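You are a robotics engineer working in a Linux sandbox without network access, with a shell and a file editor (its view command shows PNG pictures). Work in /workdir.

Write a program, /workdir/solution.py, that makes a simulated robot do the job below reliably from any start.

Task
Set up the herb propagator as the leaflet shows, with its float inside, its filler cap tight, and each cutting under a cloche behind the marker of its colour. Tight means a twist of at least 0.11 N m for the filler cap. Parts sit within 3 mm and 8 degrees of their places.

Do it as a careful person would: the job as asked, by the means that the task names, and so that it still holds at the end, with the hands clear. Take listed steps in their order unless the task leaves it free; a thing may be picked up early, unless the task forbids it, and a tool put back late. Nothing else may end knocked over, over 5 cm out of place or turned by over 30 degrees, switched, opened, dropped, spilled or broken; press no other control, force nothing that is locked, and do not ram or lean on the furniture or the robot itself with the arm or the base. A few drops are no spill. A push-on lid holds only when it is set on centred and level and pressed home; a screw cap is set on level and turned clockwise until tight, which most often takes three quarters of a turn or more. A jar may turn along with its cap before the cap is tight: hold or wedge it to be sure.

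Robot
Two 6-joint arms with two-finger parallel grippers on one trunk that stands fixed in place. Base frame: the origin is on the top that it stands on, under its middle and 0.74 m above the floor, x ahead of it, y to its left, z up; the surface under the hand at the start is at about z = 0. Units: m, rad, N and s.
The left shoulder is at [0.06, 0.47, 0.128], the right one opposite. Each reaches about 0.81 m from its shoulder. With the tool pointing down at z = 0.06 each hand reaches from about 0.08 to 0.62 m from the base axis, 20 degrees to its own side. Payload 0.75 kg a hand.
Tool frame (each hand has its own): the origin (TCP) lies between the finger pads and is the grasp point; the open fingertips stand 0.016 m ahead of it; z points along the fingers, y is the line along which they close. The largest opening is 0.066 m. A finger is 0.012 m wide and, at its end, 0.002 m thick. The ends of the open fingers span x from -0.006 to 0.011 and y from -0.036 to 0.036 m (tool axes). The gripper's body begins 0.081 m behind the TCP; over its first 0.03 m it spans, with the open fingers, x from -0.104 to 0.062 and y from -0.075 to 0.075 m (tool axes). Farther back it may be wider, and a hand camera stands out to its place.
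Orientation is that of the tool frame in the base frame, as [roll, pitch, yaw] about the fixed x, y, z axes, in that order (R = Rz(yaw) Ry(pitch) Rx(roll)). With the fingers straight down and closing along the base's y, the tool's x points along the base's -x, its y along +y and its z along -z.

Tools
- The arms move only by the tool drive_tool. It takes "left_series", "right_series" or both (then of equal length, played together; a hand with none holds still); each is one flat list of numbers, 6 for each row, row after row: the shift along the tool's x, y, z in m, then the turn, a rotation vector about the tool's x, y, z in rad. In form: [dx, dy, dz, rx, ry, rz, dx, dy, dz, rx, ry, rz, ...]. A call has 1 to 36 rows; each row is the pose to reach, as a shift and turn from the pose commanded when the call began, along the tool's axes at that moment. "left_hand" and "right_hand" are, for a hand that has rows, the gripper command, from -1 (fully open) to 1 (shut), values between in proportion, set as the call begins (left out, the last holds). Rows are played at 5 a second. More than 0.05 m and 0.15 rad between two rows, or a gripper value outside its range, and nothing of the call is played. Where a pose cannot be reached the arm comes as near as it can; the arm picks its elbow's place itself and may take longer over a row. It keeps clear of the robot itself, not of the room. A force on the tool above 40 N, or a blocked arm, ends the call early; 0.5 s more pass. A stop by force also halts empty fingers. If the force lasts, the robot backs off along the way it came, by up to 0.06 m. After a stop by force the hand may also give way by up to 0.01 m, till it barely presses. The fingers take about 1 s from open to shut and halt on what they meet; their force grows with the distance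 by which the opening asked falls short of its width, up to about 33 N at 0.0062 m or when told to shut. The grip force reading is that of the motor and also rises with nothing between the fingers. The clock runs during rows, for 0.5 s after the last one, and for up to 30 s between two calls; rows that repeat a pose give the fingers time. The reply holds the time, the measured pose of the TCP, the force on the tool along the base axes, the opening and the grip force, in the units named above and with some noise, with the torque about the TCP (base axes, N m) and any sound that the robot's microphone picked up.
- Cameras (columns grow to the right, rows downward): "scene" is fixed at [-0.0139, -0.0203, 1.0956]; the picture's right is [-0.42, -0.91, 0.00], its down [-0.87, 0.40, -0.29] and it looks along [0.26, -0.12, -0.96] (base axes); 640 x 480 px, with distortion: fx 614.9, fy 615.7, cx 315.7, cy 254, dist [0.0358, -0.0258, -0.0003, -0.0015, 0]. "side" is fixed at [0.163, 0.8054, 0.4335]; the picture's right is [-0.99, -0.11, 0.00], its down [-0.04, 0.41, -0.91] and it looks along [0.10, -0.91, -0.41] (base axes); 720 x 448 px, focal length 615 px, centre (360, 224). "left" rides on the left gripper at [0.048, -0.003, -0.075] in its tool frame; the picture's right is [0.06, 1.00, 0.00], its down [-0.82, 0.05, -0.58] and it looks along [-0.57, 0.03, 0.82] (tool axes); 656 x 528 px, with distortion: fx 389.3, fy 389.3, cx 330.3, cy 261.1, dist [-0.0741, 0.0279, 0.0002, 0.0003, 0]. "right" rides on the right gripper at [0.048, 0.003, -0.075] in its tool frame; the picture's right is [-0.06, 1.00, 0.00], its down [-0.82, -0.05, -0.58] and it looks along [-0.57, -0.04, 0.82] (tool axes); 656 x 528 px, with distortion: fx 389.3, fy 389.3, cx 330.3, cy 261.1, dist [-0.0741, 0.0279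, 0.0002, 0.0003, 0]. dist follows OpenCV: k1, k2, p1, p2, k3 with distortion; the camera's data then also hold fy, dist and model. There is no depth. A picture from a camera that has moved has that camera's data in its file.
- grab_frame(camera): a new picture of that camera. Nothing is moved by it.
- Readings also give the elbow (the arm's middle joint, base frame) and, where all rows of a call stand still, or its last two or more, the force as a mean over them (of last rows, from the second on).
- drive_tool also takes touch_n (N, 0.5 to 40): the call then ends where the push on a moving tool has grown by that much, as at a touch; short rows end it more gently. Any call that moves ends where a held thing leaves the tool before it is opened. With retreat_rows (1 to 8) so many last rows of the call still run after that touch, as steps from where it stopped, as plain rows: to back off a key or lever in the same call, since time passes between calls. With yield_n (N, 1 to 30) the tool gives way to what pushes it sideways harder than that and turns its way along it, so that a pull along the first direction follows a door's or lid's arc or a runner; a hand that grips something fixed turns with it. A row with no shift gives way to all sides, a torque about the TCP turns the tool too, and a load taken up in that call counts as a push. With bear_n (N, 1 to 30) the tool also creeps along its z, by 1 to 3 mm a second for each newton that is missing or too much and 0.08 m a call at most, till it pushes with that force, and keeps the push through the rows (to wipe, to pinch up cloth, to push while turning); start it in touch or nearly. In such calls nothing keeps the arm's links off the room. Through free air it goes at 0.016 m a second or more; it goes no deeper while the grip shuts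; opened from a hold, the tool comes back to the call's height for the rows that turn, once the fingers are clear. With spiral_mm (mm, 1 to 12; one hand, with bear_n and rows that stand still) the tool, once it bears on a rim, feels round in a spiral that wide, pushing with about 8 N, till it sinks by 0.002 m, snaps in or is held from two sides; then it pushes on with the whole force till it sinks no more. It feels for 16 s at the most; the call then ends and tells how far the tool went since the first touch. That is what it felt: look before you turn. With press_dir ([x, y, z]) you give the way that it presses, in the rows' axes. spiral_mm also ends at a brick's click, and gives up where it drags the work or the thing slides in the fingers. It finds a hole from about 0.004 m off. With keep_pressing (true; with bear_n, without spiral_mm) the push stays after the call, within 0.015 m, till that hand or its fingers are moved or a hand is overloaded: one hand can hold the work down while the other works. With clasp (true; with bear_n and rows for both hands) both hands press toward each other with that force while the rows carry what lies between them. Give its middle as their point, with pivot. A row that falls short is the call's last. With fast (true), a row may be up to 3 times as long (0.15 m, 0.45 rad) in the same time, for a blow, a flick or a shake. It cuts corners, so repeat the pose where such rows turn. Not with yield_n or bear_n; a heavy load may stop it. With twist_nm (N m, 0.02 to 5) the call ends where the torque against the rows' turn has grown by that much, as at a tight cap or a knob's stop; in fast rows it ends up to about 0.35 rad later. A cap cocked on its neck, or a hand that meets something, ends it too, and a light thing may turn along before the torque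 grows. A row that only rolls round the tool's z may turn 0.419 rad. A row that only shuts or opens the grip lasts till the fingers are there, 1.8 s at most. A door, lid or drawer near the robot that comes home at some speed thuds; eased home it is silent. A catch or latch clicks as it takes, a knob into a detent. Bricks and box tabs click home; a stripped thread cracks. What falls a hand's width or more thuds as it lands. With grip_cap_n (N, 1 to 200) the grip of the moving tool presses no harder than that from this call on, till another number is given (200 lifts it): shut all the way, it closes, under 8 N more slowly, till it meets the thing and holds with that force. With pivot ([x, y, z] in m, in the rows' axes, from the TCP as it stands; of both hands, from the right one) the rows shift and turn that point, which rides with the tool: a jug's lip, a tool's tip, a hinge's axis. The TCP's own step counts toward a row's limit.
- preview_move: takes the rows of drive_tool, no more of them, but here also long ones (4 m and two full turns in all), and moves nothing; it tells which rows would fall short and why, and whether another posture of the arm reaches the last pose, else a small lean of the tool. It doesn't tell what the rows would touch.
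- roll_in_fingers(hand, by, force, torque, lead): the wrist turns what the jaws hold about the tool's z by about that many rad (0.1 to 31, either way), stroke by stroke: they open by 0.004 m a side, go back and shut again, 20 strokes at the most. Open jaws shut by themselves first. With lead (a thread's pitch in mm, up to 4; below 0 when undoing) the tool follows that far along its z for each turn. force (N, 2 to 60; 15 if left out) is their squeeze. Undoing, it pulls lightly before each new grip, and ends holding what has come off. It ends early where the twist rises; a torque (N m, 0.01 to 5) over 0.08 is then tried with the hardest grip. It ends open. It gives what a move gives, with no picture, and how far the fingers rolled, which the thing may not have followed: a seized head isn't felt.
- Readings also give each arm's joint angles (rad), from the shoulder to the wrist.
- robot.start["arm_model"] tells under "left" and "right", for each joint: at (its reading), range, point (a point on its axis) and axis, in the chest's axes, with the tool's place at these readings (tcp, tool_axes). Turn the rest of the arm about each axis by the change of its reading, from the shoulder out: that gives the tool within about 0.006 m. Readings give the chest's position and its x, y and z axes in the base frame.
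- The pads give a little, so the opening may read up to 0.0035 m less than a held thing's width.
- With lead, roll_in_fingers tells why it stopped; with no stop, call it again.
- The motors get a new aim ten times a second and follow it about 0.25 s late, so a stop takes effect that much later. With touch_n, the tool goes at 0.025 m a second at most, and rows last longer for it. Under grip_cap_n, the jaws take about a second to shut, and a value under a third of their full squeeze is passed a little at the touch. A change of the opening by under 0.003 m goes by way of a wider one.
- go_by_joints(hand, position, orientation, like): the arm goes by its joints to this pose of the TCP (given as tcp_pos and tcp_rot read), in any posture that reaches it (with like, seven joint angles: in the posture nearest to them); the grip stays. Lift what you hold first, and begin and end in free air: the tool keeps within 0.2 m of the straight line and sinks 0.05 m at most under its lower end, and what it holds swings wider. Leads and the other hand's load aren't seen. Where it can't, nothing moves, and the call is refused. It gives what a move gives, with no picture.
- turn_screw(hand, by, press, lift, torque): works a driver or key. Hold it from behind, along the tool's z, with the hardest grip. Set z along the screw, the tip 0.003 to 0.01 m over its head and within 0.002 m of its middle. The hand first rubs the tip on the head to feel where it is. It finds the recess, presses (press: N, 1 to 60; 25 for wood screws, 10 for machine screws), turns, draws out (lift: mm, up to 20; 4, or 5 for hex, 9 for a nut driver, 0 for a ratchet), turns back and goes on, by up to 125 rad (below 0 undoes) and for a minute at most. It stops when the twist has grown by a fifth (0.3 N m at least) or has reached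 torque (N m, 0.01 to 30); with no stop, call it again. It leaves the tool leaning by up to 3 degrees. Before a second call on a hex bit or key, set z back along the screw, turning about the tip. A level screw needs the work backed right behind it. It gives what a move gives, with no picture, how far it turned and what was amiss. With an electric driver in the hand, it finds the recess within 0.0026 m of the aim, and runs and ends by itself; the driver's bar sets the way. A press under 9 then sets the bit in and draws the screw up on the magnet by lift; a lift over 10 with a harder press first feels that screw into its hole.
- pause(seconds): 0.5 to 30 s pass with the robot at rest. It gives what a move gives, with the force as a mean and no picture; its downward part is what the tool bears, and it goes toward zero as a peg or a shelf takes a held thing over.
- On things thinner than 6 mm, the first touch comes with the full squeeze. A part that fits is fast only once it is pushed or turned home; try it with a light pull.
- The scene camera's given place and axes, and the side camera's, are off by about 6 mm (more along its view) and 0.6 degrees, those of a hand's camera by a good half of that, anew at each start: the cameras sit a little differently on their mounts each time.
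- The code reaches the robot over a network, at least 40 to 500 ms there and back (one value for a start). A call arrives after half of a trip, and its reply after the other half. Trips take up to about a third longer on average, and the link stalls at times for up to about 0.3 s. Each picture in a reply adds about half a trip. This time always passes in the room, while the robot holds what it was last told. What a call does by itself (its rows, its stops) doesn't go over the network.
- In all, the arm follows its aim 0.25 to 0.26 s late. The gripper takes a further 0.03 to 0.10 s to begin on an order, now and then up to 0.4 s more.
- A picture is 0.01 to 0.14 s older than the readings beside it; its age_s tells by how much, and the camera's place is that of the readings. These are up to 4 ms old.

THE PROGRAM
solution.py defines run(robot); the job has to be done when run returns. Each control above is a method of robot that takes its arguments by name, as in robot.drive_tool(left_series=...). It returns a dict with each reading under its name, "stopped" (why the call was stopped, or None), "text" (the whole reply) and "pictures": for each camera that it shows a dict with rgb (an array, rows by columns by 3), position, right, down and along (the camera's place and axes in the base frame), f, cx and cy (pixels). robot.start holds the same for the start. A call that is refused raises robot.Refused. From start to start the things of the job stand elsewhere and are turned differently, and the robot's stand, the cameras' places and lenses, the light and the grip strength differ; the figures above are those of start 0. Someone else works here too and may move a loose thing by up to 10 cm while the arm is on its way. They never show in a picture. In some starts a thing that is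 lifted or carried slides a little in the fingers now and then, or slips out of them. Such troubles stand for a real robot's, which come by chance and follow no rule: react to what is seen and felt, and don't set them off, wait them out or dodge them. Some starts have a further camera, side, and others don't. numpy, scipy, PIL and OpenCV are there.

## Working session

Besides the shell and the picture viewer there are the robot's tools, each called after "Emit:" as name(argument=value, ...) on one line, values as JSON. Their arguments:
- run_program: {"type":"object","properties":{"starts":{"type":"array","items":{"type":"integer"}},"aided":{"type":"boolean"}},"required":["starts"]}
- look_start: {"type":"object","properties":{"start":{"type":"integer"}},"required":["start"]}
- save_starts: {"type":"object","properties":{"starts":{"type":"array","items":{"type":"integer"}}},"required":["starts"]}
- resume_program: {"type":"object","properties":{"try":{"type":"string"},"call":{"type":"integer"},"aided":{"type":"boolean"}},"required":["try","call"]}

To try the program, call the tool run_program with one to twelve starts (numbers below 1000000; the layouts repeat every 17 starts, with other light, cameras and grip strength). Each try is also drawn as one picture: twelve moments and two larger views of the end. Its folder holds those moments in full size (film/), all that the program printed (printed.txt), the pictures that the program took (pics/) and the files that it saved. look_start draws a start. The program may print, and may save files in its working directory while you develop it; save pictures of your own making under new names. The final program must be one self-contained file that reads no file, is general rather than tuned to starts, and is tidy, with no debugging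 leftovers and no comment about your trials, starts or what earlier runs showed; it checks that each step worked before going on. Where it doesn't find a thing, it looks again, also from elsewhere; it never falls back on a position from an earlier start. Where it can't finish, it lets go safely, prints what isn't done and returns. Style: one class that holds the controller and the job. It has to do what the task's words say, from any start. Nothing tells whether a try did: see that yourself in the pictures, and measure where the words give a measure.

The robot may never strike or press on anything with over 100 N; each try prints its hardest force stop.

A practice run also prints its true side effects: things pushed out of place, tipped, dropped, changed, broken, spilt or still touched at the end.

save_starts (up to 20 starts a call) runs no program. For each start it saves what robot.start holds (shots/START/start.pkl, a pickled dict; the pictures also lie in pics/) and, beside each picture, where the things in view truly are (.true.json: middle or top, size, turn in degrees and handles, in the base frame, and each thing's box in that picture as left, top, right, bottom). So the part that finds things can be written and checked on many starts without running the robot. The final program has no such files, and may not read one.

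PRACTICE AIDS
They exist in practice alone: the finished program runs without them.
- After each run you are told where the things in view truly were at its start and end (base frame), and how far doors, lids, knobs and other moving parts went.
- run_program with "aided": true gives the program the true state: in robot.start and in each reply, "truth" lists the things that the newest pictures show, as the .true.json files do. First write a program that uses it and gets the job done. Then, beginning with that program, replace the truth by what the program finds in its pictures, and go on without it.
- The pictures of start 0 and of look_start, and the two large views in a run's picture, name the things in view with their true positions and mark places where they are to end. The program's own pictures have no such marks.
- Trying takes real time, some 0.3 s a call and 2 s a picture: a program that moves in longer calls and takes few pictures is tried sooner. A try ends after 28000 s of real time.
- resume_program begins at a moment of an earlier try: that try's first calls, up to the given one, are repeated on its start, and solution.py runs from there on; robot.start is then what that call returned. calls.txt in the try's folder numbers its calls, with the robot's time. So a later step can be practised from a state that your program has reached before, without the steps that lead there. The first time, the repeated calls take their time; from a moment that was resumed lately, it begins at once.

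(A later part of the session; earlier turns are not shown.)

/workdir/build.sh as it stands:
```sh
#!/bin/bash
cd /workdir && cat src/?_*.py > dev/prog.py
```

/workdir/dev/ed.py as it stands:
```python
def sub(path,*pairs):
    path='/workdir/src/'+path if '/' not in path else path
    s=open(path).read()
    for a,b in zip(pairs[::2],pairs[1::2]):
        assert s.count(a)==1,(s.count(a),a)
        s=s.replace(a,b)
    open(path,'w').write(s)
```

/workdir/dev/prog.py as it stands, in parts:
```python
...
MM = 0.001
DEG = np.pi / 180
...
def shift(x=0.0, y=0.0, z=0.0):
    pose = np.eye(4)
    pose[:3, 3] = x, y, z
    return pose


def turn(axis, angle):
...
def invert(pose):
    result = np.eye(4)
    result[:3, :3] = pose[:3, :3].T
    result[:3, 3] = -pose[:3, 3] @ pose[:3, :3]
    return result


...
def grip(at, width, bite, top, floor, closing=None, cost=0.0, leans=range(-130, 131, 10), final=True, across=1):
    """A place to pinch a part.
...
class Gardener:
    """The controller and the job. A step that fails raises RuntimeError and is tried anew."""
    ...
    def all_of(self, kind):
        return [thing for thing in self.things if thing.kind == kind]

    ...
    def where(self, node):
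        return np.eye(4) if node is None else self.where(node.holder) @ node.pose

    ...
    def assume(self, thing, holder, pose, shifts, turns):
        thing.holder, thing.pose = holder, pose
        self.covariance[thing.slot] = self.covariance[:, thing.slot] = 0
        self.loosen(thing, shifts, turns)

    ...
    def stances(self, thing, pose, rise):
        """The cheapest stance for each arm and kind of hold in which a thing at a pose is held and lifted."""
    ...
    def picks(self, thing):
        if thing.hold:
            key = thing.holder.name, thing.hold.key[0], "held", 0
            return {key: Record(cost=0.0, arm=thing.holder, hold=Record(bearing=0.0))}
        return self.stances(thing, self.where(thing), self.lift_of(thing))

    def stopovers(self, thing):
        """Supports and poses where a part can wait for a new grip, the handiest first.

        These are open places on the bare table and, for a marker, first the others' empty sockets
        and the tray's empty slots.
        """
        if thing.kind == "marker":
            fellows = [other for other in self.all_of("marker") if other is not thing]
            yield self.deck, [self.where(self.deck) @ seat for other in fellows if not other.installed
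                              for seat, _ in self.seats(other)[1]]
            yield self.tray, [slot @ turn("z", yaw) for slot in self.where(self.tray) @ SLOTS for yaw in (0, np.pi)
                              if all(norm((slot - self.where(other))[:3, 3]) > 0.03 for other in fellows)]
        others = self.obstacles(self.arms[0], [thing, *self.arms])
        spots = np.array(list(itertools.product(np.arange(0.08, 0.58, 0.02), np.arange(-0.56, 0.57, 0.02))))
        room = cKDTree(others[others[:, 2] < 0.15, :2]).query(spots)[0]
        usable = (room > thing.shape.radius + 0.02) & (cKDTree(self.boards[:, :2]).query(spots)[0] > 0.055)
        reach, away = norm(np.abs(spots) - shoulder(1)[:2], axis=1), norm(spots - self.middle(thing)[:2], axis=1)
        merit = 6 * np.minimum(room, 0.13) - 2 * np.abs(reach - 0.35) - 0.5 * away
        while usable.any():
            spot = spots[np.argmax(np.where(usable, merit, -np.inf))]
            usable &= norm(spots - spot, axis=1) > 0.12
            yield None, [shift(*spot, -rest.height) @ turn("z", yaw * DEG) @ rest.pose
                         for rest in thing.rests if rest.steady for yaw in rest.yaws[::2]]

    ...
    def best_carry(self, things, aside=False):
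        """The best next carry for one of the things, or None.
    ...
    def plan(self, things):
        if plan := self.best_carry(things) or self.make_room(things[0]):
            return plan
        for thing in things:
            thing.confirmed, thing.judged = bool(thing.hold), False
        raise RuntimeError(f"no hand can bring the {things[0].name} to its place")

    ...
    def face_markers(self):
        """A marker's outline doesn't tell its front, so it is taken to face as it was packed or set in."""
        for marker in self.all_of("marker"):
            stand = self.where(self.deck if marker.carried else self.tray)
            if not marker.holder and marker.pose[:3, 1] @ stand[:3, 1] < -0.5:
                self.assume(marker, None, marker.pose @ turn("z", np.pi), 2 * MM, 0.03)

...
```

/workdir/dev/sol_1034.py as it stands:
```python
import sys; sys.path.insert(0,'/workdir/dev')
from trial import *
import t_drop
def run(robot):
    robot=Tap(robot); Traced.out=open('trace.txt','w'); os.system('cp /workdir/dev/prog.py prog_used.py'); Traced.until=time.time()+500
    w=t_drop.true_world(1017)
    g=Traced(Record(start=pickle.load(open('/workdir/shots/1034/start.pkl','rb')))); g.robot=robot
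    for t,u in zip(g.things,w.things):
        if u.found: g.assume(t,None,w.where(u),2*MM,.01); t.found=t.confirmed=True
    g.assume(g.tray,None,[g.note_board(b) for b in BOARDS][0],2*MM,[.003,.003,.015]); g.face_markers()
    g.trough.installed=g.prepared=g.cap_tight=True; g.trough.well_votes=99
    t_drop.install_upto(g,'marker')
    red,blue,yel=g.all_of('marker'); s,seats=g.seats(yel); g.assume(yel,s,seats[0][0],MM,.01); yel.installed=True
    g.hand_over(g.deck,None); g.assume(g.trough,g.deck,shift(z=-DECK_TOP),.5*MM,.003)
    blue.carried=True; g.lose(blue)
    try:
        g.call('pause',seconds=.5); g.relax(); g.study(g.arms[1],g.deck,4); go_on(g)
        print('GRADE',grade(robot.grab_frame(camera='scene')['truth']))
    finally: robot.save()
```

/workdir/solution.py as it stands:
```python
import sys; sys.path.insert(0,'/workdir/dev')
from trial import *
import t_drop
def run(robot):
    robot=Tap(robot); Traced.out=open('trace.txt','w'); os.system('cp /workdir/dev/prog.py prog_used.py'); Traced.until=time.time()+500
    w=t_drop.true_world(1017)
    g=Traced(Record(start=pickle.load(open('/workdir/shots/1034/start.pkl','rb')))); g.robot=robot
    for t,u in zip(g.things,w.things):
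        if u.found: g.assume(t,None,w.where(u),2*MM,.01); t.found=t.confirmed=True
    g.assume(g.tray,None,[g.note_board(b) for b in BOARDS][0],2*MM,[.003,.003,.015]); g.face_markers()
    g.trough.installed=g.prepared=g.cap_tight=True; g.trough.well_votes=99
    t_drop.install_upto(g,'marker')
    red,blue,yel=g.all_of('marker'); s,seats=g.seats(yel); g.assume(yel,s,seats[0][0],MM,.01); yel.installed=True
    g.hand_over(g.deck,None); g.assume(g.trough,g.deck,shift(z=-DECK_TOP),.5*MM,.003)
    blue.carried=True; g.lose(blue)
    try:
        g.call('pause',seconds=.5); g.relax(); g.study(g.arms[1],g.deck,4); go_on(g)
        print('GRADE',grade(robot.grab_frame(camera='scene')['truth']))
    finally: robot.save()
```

Emit:
resume_program(try="054_start1034", call=818, aided=true)

```text
start 1034: the program ran to its end; ended at 1383 s after 60 calls; force stops 0; side effects: none; picture: runs/056_start1034/film.png
truly, at the start (base frame, m): stoneware trough middle [0.181, 0.048, 0.031], turned 92.0 degrees; level float middle [0.22, 0.41, 0.048], turned -88.0 degrees; pot deck middle [0.397, 0.33, 0.034], turned -88.0 degrees; net pot middle [0.562, -0.326, 0.024], turned -71.0 degrees; basil cutting middle [0.326, -0.307, 0.047], turned -92.0 degrees; basil marker middle [0.24, -0.224, 0.034], turned -92.0 degrees; cloche middle [0.252, 0.338, 0.051], turned -88.0 degrees; net pot middle [0.115, -0.235, 0.024], turned 40.0 degrees; sage cutting middle [0.332, -0.148, 0.047], turned -92.0 degrees; sage marker middle [0.237, -0.299, 0.034], turned -92.0 degrees; cloche middle [0.214, 0.244, 0.051], turned -88.0 degrees; net pot middle [0.438, -0.256, 0.032], turned 163.0 degrees; oregano cutting middle [0.329, -0.227, 0.047], turned -92.0 degrees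; oregano marker middle [0.242, -0.149, 0.034], turned -92.0 degrees; cloche middle [0.302, 0.252, 0.051], turned -88.0 degrees; filler cap middle [0.298, 0.403, 0.016], turned -11.0 degrees
truly, at the end (base frame, m): stoneware trough middle [0.181, 0.046, 0.031], turned 91.0 degrees; level float middle [0.211, 0.085, 0.046], turned -135.0 degrees; pot deck middle [0.181, 0.046, 0.072], turned 92.0 degrees; net pot middle [0.161, 0.121, 0.056], turned -37.0 degrees; basil cutting middle [0.165, -0.029, 0.091], turned -61.0 degrees; basil marker middle [0.24, -0.224, 0.034], turned -92.0 degrees; cloche middle [0.162, 0.046, 0.111], turned -136.0 degrees; net pot middle [0.165, -0.029, 0.056], turned -8.0 degrees; sage cutting middle [0.163, 0.046, 0.091], turned -67.0 degrees; sage marker middle [0.318, -0.143, 0.034], turned 68.0 degrees; cloche middle [0.164, -0.029, 0.111], turned -115.0 degrees; net pot middle [0.162, 0.046, 0.056], turned -87.0 degrees; oregano cutting middle [0.161, 0.121, 0.091], turned 137.0 degrees; oregano marker middle [0.219, 0.122, 0.094], turned 92.0 degrees; cloche middle [0.159, 0.12, 0.111], turned -119.0 degrees; filler cap middle [0.216, 0.01, 0.085], turned 50.0 degrees
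The propagator is set up.
GRADE red marker 206.1/0, blue marker 222.0/166
```

```bash
cd /workdir; cp tmp/prog_054.py solution.py; cut -c1-220 runs/056_start1034/trace.txt | head -120
```

```text
   1 1012.7   ! pause None [] 
   4 1017.1    travel r [166 24 250] w65.9
   5 1017.1   look#1 right  chg[-0.0 -0.0 -0.1] tilt0.1 ERR[-0.0 2.0 -0.6]0
   6 1024.2    travel r [230 -45 212] w65.9
   7 1024.2   look#2 right  deck:0.86/s3/e0.54 chg[-0.0 -1.3 0.3] tilt0.1 ERR[-0.1 0.6 -0.3]0
   9 1035.3    travel r [129 8 236] w65.9
  10 1035.3   look#3 right  deck:0.86/s1/e0.59 chg[-0.2 0.0 0.1] tilt0.4 ERR[-0.2 0.6 -0.2]0
  11 1041.1    travel r [237 4 235] w65.9
  12 1041.1   look#4 right  chg[-0.1 -0.2 -0.1] tilt0.3 ERR[-0.3 0.5 -0.3]0
  12 1041.1 == SNAP put the red marker in cpu 7
  15 1046.7    travel r [332 -173 149] w65.9
  16 1046.7   look#5 right  blue marker:0.16/s0/e0.76X blue marker:0.62/s1/e1.00 blue marker:0.59/s1/e0.83 blue marker:0.53/s1/e0.96 blue marker:0.61/s1/e1.00 blue marker:0.59/s0/e0.84 blue marker:0.60/s0/e0.84 blue mark
  17 1058.2    travel r [232 -169 140] w65.9
  18 1058.2   look#6 right  blue marker:0.89/s4/e1.00 blue marker:0.89/s4/e1.00 blue marker:0.65/s1/e0.81 blue marker:0.53/s4/e1.00 blue marker:0.59/s3/e0.94 blue marker:0.56/s2/e0.92 blue marker:0.44/s2/e1.00X blue mark
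  18 1058.2  SURVEY missing, doubt ['leaflet'] []
  18 1058.2  TROUBLE Setback: no hand can bring the blue marker to its place.
  18 1058.2 == SNAP put the red marker in cpu 34
  21 1086.2    travel r [304 -134 177] w65.9
  22 1086.2   look#7 right  blue marker:0.90/s1/e1.00 blue marker:0.90/s1/e1.00 chg[-0.2 -0.4 0.1] tilt165.7 ERR[0.1 -0.2 -2.3]-0
  22 1086.2  SURVEY missing, doubt ['leaflet'] []
  22 1086.2  TROUBLE Setback: no hand can bring the blue marker to its place.
  22 1086.2 == SNAP put the red marker in cpu 52
  25 1107.2    travel r [310 -126 177] w65.9
  26 1107.2   look#8 right  blue marker:0.90/s1/e1.00 blue marker:0.90/s1/e1.00 blue marker:0.40/s6/e1.00X blue marker:0.57/s5/e1.00 blue marker:0.69/s5/e1.00 blue marker:0.91/s4/e1.00 blue marker:0.45/s3/e1.00X blue mar
  26 1107.2  SURVEY missing, doubt ['leaflet'] []
  26 1107.2  TROUBLE Setback: no hand can bring the blue marker to its place.
  26 1107.2 == SNAP put the red marker in cpu 72
  29 1134.7    travel r [292 -91 167] w65.9
  30 1134.7   look#9 right  blue marker:0.84/s0/e1.00 blue marker:0.84/s0/e1.00 blue marker:0.34/s5/e1.00X blue marker:0.36/s6/e1.00X blue marker:0.44/s3/e1.00X blue marker:0.82/s4/e1.00 blue marker:0.39/s1/e1.00X blue m
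  30 1134.7  SURVEY missing, doubt ['leaflet'] []
  30 1134.7  TROUBLE Setback: no hand can bring the blue marker to its place.
  30 1134.7 == SNAP put the red marker in cpu 97
  33 1165.2    travel r [306 -157 175] w65.9
  34 1165.2   look#10 right  blue marker:0.83/s1/e1.00 blue marker:0.84/s1/e1.00 blue marker:0.30/s6/e1.00X blue marker:0.30/s5/e1.00X blue marker:0.33/s2/e1.00X blue marker:0.84/s4/e1.00 blue marker:0.26/s4/e1.00X blue 
  34 1165.2  SURVEY missing, doubt ['leaflet'] []
  34 1165.2  TROUBLE Setback: no hand can bring the blue marker to its place.
  34 1165.2 == SNAP put the red marker in cpu 124
  37 1199.6    travel r [231 -172 144] w65.9
  38 1199.6   look#11 right  blue marker:0.88/s1/e1.00 blue marker:0.88/s1/e1.00 blue marker:0.31/s6/e1.00X blue marker:0.13/s1/e1.00X blue marker:0.44/s2/e1.00X blue marker:0.54/s5/e1.00 blue marker:0.29/s3/e1.00X blue 
  38 1199.6  SURVEY missing, doubt ['leaflet'] []
  38 1199.6  TROUBLE Setback: no hand can bring the blue marker to its place.
  38 1199.6 == SNAP put the red marker in cpu 148
  41 1227.8    travel r [370 -159 169] w65.9
  42 1227.8   look#12 right  deck:0.96/s0/e0.16 blue marker:0.94/s2/e0.91 blue marker:0.94/s2/e0.91 chg[-0.3 0.0 0.6] tilt165.8 ERR[-0.4 0.1 -1.0]-0
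  42 1227.8  SURVEY missing, doubt ['leaflet'] []
  42 1227.8  TROUBLE Setback: no hand can bring the blue marker to its place.
  42 1227.8 == SNAP put the red marker in cpu 171
  45 1259.3    travel r [307 -130 176] w65.9
  46 1259.3   look#13 right  blue marker:0.90/s0/e1.00 blue marker:0.91/s0/e1.00 chg[0.1 0.0 -0.0] tilt165.8 ERR[-0.3 0.1 -1.1]-0
  46 1259.3  SURVEY missing, doubt ['leaflet'] []
  46 1259.3  TROUBLE Setback: no hand can bring the blue marker to its place.
  46 1259.3 == SNAP put the red marker in cpu 194
  49 1290.3    travel r [293 -92 167] w65.9
  50 1290.3   look#14 right  blue marker:0.82/s0/e1.00 blue marker:0.82/s0/e1.00 blue marker:0.22/s0/e1.00X blue marker:0.34/s6/e1.00X blue marker:0.49/s4/e1.00 blue marker:0.83/s5/e1.00 blue marker:0.38/s1/e1.00X blue m
  50 1290.3  SURVEY missing, doubt ['leaflet'] []
  50 1290.3  TROUBLE Setback: no hand can bring the blue marker to its place.
  50 1290.3 == SNAP put the red marker in cpu 218
  53 1319.2    travel r [304 -152 177] w65.9
  54 1319.2   look#15 right  blue marker:0.86/s0/e1.00 blue marker:0.86/s0/e1.00 blue marker:0.35/s9/e1.00X blue marker:0.36/s6/e1.00X blue marker:0.47/s3/e1.00 blue marker:0.36/s4/e1.00X blue marker:0.40/s3/e1.00X blue 
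  54 1319.2  SURVEY missing, doubt ['leaflet'] []
  54 1319.2  TROUBLE Setback: no hand can bring the blue marker to its place.
  54 1319.2 == SNAP put the red marker in cpu 242
  57 1351.7    travel r [232 -171 146] w65.9
  58 1351.7   look#16 right  blue marker:0.87/s0/e1.00 blue marker:0.87/s0/e1.00 blue marker:0.34/s4/e1.00X blue marker:0.32/s4/e1.00X blue marker:0.59/s4/e1.00 blue marker:0.60/s2/e1.00 blue marker:0.35/s2/e1.00X blue m
  58 1351.7  SURVEY missing, doubt ['leaflet'] []
  58 1351.7  TROUBLE Setback: no hand can bring the blue marker to its place.
  59 1383.0    travel r [298 -552 249] w65.9
  59 1383.0  TROUBLE The propagator is set up.
```

```bash
cd /workdir/dev; sed -n 1,56p ../src/d_reach.py; ls ../runs/056_start1034/state; cat > t_1034c.py <<'EOF'
from trial import *
import prog
g=Gardener.__new__(Gardener); g.__dict__.update(pickle.load(open('/workdir/runs/056_start1034/state/46.pkl','rb')))
red,blue,yel=g.all_of('marker'); print(g.where(blue))
show=lambda d:sorted((round(float(v.cost),1),k) for k,v in d.items())[:12]
print('picks',show(g.picks(blue)))
base=blue.grips[:4]
blue.grips=base+[grip((0,0,15),12.2,1.7,15,0,0,cost=1.5,leans=range(-150,151,10),final=False,across=a) for a in (-0.7,1,7)]
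print('picks',show(g.picks(blue)))
P=shift(.35,-.35,-.004)@blue.rests[1].pose
for yaw in (0,90,180,270):
  print('flat',sorted({k[1:3] for k in g.stances(blue,shift(.42,-.42,-.004)@turn('z',yaw*DEG)@blue.rests[1].pose,.03) if abs(k[2])>110}))
t0=time.time(); p=g.best_carry([blue]); print(p and (p.arm.name,p.hold.key,p.cost),time.time()-t0)
EOF
timeout 200 python t_1034c.py
```

```text
# ---------------------------------------------------------------- reach and clearance

ORDER = ("float", "deck", "cap", "pot", "cutting", "cloche", "marker")
FINGER_PLAY = 0.010
LOOK_BACK = 0.060
HOVER = 0.020
WELL_VOTES = 40
FIRM_TOUCH = 9
PATIENCE = 32
ROWS = 36
SPARE = 0.1
SQUEEZE = {"deck": 40}
SEARCH_SPOTS = [(0.3, -0.3), (0.15, -0.15), (0.48, -0.25), (0.45, -0.48), (0.24, -0.5), (0.36, -0.05),
                (0.18, 0.1), (0.25, 0.32), (0.42, 0.25), (0.4, 0.48)]
SIGHT_LINE = np.array([-np.sin(17 * DEG), 0, np.cos(17 * DEG)])


@functools.cache
def fingers(tenths_of_mm):
    return shape_of([solid for sign in (1, -1) for solid in finger_solids(tenths_of_mm * MM / 20, sign)])


def distance_to(solids, points):
    """The least distance from convex solids to the points, as far as it is under 5 cm."""
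    least = 0.05
    for solid in solids:
        near = points[((points > solid.hull.min(0) - least) & (points < solid.hull.max(0) + least)).all(1)]
        least = (near @ solid.planes[:, :3].T + solid.planes[:, 3]).max(1).min(initial=least)
    return least


def kinship(tool, other):
    """How alike two grasps are, from 0 to 1."""
    return (ramp(norm(tool[:3, 3] - other[:3, 3]), 0.03, 0.01) * ramp(abs(tool[:3, 1] @ other[:3, 1]), 0.7, 1)
            * ramp(tool[:3, 2] @ other[:3, 2], 0.7, 1))


def hold_pose(grip_, lean):
    """The pose of a tool that pinches along the x axis, seen from the part's foot under the grip."""
    height = np.clip(grip_.floor + grip_.bite * np.cos(lean) + 8 * abs(np.sin(lean)), grip_.at[2], grip_.top)
    return (shift(z=height * MM) @ turn("z", -np.pi / 2) @ turn("y", np.pi + lean)
            @ shift(-grip_.across * MM, 0, (grip_.bite - FINGERTIP) * MM))


def edge_on(thing, eye):
    """How nearly a point in a marker's frame sees it edge-on, from where it is hard to measure."""
    return ramp(abs(unit(eye - thing.shape.middle)[1]), 0.4, 0.1) if thing.kind == "marker" else 0


def blindness(thing, pose, hold):
    """The cost of a hold in which the hand's camera sees little of a marker or of what is under it."""
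    if thing.kind != "marker":
        return 0
    return edge_on(thing, carry(hold, HAND_CAMERA)) + 10 * ramp((pose[2] @ hold)[:3] @ HAND_CAMERA_AXIS, -0.35, -0.1)


12.pkl
18.pkl
22.pkl
26.pkl
30.pkl
34.pkl
38.pkl
42.pkl
46.pkl
50.pkl
54.pkl
[[-0.379 -0.897 -0.228  0.324]
 [-0.925  0.368  0.091 -0.145]
 [ 0.002  0.246 -0.969  0.058]
 [ 0.     0.     0.     1.   ]]
picks [(2.5, ('right', 2, 130, 1)), (2.5, ('right', 3, 130, 1)), (3.2, ('left', 3, 130, 1)), (3.7, ('left', 2, 130, 1))]
picks [(1.6, ('right', 4, 150, 1)), (1.6, ('right', 5, 150, 1)), (1.6, ('right', 6, 140, 1)), (1.6, ('right', 6, 150, 1)), (1.9, ('right', 4, 140, 1)), (1.9, ('right', 5, 140, 1)), (2.0, ('right', 4, -150, 0)), (2.1, ('right', 5, -150, 0)), (2.1, ('right', 6, -150, 0)), (2.1, ('right', 6, 130, 1)), (2.4, ('right', 4, -150, 1)), (2.5, ('right', 2, 130, 1))]
flat [(2, 120), (2, 130), (3, -130), (3, -120), (4, 120), (4, 130), (6, -140), (6, -130), (6, -120)]
flat [(2, 120), (2, 130), (4, 120), (4, 130)]
flat [(2, 120), (2, 130), (3, -130), (3, -120), (4, 120), (4, 130), (6, -140), (6, -130), (6, -120)]
flat []
('right', (6, -140, 1), np.float64(19.387204264739886)) 34.642961263656616
```

```bash
cd /workdir/dev; python - <<'EOF'
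from ed import sub
sub('g_plan.py','''        while usable.any():
''','''        sides = [turn("z", yaw) for yaw in ((0, np.pi) if thing.carried and not thing.round else (0,))]
        while usable.any():
''','''            yield None, [shift(*spot, -rest.height) @ turn("z", yaw * DEG) @ rest.pose
                         for rest in thing.rests if rest.steady for yaw in rest.yaws[::2]]''','''            yield None, [shift(*spot, -rest.height) @ turn("z", yaw * DEG) @ rest.pose @ side
                         for rest in thing.rests if rest.steady for side in sides for yaw in rest.yaws[::2]]''')
EOF
cd ..; ./build.sh; cd dev; cat > t_1034c.py <<'EOF'
from trial import *
import prog
g=Gardener.__new__(Gardener); g.__dict__.update(pickle.load(open('/workdir/runs/056_start1034/state/46.pkl','rb')))
red,blue,yel=g.all_of('marker')
for _ in range(4):
      t0=time.time(); g.face_markers()
      try: p=g.plan([blue])
      except RuntimeError as e: print(e); break
      print(p.thing.name,p.arm.name,p.hold.key,round(p.cost,1),p.final,p.support and p.support.name,p.goal[:3,3],'%.0fs'%(time.time()-t0))
      g.assume(p.thing,p.support,invert(g.where(p.support))@p.goal,MM,.01)
      if p.final: break
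EOF
timeout 200 python t_1034c.py
```

```text
blue marker right (2, 130, 1) 13.5 False None [ 0.422 -0.547  0.002] 21s
blue marker right (3, 50, 1) 7.3 False tray [ 0.237 -0.299  0.008] 8s
blue marker right (1, 0, 1) 1.3 True deck [0.222 0.048 0.068] 1s
```

```bash
cd /workdir; cp dev/sol_1034.py solution.py; sed -i 's/time.time()+500/time.time()+420/' solution.py
```

```text
(no output)
```

Emit:
resume_program(try="054_start1034", call=818, aided=true)

```text
start 1034: the program ran to its end; ended at 1360 s after 213 calls; force stops 0; side effects: none; picture: runs/057_start1034/film.png
truly, at the start (base frame, m): stoneware trough middle [0.181, 0.048, 0.031], turned 92.0 degrees; level float middle [0.22, 0.41, 0.048], turned -88.0 degrees; pot deck middle [0.397, 0.33, 0.034], turned -88.0 degrees; net pot middle [0.562, -0.326, 0.024], turned -71.0 degrees; basil cutting middle [0.326, -0.307, 0.047], turned -92.0 degrees; basil marker middle [0.24, -0.224, 0.034], turned -92.0 degrees; cloche middle [0.252, 0.338, 0.051], turned -88.0 degrees; net pot middle [0.115, -0.235, 0.024], turned 40.0 degrees; sage cutting middle [0.332, -0.148, 0.047], turned -92.0 degrees; sage marker middle [0.237, -0.299, 0.034], turned -92.0 degrees; cloche middle [0.214, 0.244, 0.051], turned -88.0 degrees; net pot middle [0.438, -0.256, 0.032], turned 163.0 degrees; oregano cutting middle [0.329, -0.227, 0.047], turned -92.0 degrees; oregano marker middle [0.242, -0.149, 0.034], turned -92.0 degrees; cloche middle [0.302, 0.252, 0.051], turned -88.0 degrees; filler cap middle [0.298, 0.403, 0.016], turned -11.0 degrees
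truly, at the end (base frame, m): stoneware trough middle [0.181, 0.046, 0.031], turned 91.0 degrees; level float middle [0.211, 0.085, 0.046], turned -135.0 degrees; pot deck middle [0.181, 0.046, 0.072], turned 92.0 degrees; net pot middle [0.161, 0.121, 0.056], turned -37.0 degrees; basil cutting middle [0.165, -0.028, 0.091], turned -61.0 degrees; basil marker middle [0.222, -0.027, 0.094], turned 92.0 degrees; cloche middle [0.161, 0.046, 0.111], turned -136.0 degrees; net pot middle [0.165, -0.029, 0.056], turned -8.0 degrees; sage cutting middle [0.163, 0.046, 0.091], turned -67.0 degrees; sage marker middle [0.221, 0.047, 0.094], turned -88.0 degrees; cloche middle [0.164, -0.029, 0.111], turned -115.0 degrees; net pot middle [0.162, 0.046, 0.056], turned -87.0 degrees; oregano cutting middle [0.161, 0.121, 0.091], turned 137.0 degrees; oregano marker middle [0.219, 0.122, 0.094], turned 92.0 degrees; cloche middle [0.159, 0.12, 0.111], turned -119.0 degrees; filler cap middle [0.216, 0.01, 0.085], turned 50.0 degrees
The propagator is set up.
GRADE all within 2 mm
```

```bash
cd /workdir; cp tmp/prog_054.py solution.py; grep -E "PLAN|TROUBLE|VERIFY|fingers|!" runs/057_start1034/trace.txt | cut -c1-160
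```

```text
   1 1012.7   ! pause None [] 
  18 1058.9  PLAN blue marker right (2, 130, 1) 13.6 TABLE [318 -143 32]
  34 1100.5    fingers 0.0 -> 37.1 g16
  54 1117.9    fingers 57.2 -> 57.4 g0
  61 1124.7  PLAN blue marker right (3, 50, 1) 6.5 seat [400 -561 4]
  75 1154.3    fingers 0.0 -> 37.2 g16
  81 1158.5  TROUBLE Setback: the blue marker has swung in the fingers.
  83 1172.2  PLAN blue marker right HELD 4.0 seat [402 -562 34]
  86 1181.7  TROUBLE Setback: the blue marker has swung in the fingers.
  88 1195.5  PLAN blue marker right HELD 5.0 seat [220 49 133]
 102 1218.1    fingers 57.3 -> 56.9 g0
 109 1224.4  PLAN blue marker right (1, 0, 1) 2.1 seat [235 -299 33]
 120 1235.9    fingers 0.0 -> 37.3 g16
 144 1260.3    fingers 57.3 -> 57.2 g0
 150 1265.5  VERIFY blue marker True [-0.2 -40.1 -0.1] rot [-0.8 0.5 0.6]
 152 1267.5  PLAN red marker right (1, 0, 1) 0.7 seat [240 -223 33]
 163 1289.1    fingers 0.0 -> 37.1 g16
 190 1314.8    fingers 56.8 -> 57.0 g0
 196 1321.2  VERIFY red marker True [-74.6 -41.0 0.4] rot [-5.0 0.0 0.0]
 212 1360.0  TROUBLE The propagator is set up.
```

View /workdir/runs/057_start1034/film.png

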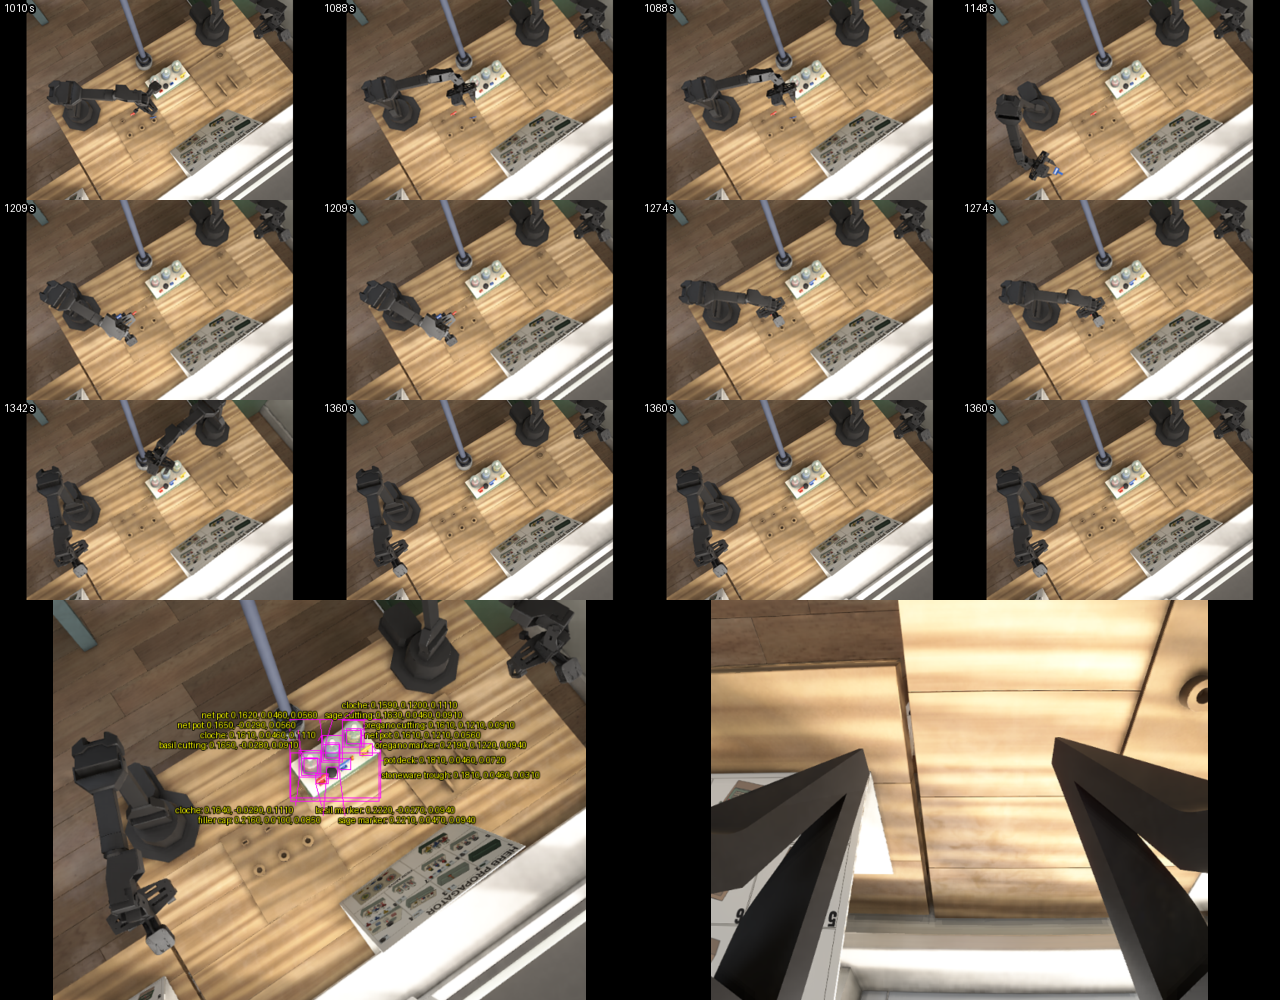

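```bash
cd /workdir/dev; python - <<'EOF'
from ed import sub
sub('g_plan.py','''        and the tray's empty slots.
''','''        and the tray's empty slots. A marker that has been handled may be laid down on either face.
''')
EOF
cd ..; ./build.sh; python dev/lint.py; awk 'length>120' dev/prog.py | wc -l; cp dev/prog.py solution.py; cp dev/prog.py tmp/prog_058.py; cp -r src tmp/src_bak_058; diff tmp/prog_054.py solution.py; python -c "import solution"; grep -nE "open\(|pickle|truth|/workdir" solution.py
```

```text
unused function run
unused function __init__
0
412c412
<              *[resting(tilt, 4, 0.25, RARE, "x") for tilt in (-50, -130)]]
---
>              *[resting(tilt, 4, 0.25, RARE, "x") for tilt in (-50, -130, -160)]]
1386a1387,1390
>     def is_blinded(self, arm):
>         """Whether something stands so near the hand's camera that it may hide the fingers."""
>         return norm(self.obstacles(arm) - self.where(arm.camera)[:3, 3], axis=1).min() < 0.026
> 
1471c1475
<         and the tray's empty slots.
---
>         and the tray's empty slots. A marker that has been handled may be laid down on either face.
1484a1489
>         sides = [turn("z", yaw) for yaw in ((0, np.pi) if thing.carried and not thing.round else (0,))]
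1488,1489c1493,1494
<             yield None, [shift(*spot, -rest.height) @ turn("z", yaw * DEG) @ rest.pose
<                          for rest in thing.rests if rest.steady for yaw in rest.yaws[::2]]
---
>             yield None, [shift(*spot, -rest.height) @ turn("z", yaw * DEG) @ rest.pose @ side
>                          for rest in thing.rests if rest.steady for side in sides for yaw in rest.yaws[::2]]
1670c1675
<         if thing.kind != "cutting":
---
>         if thing.kind != "cutting" and not self.is_blinded(arm):
```

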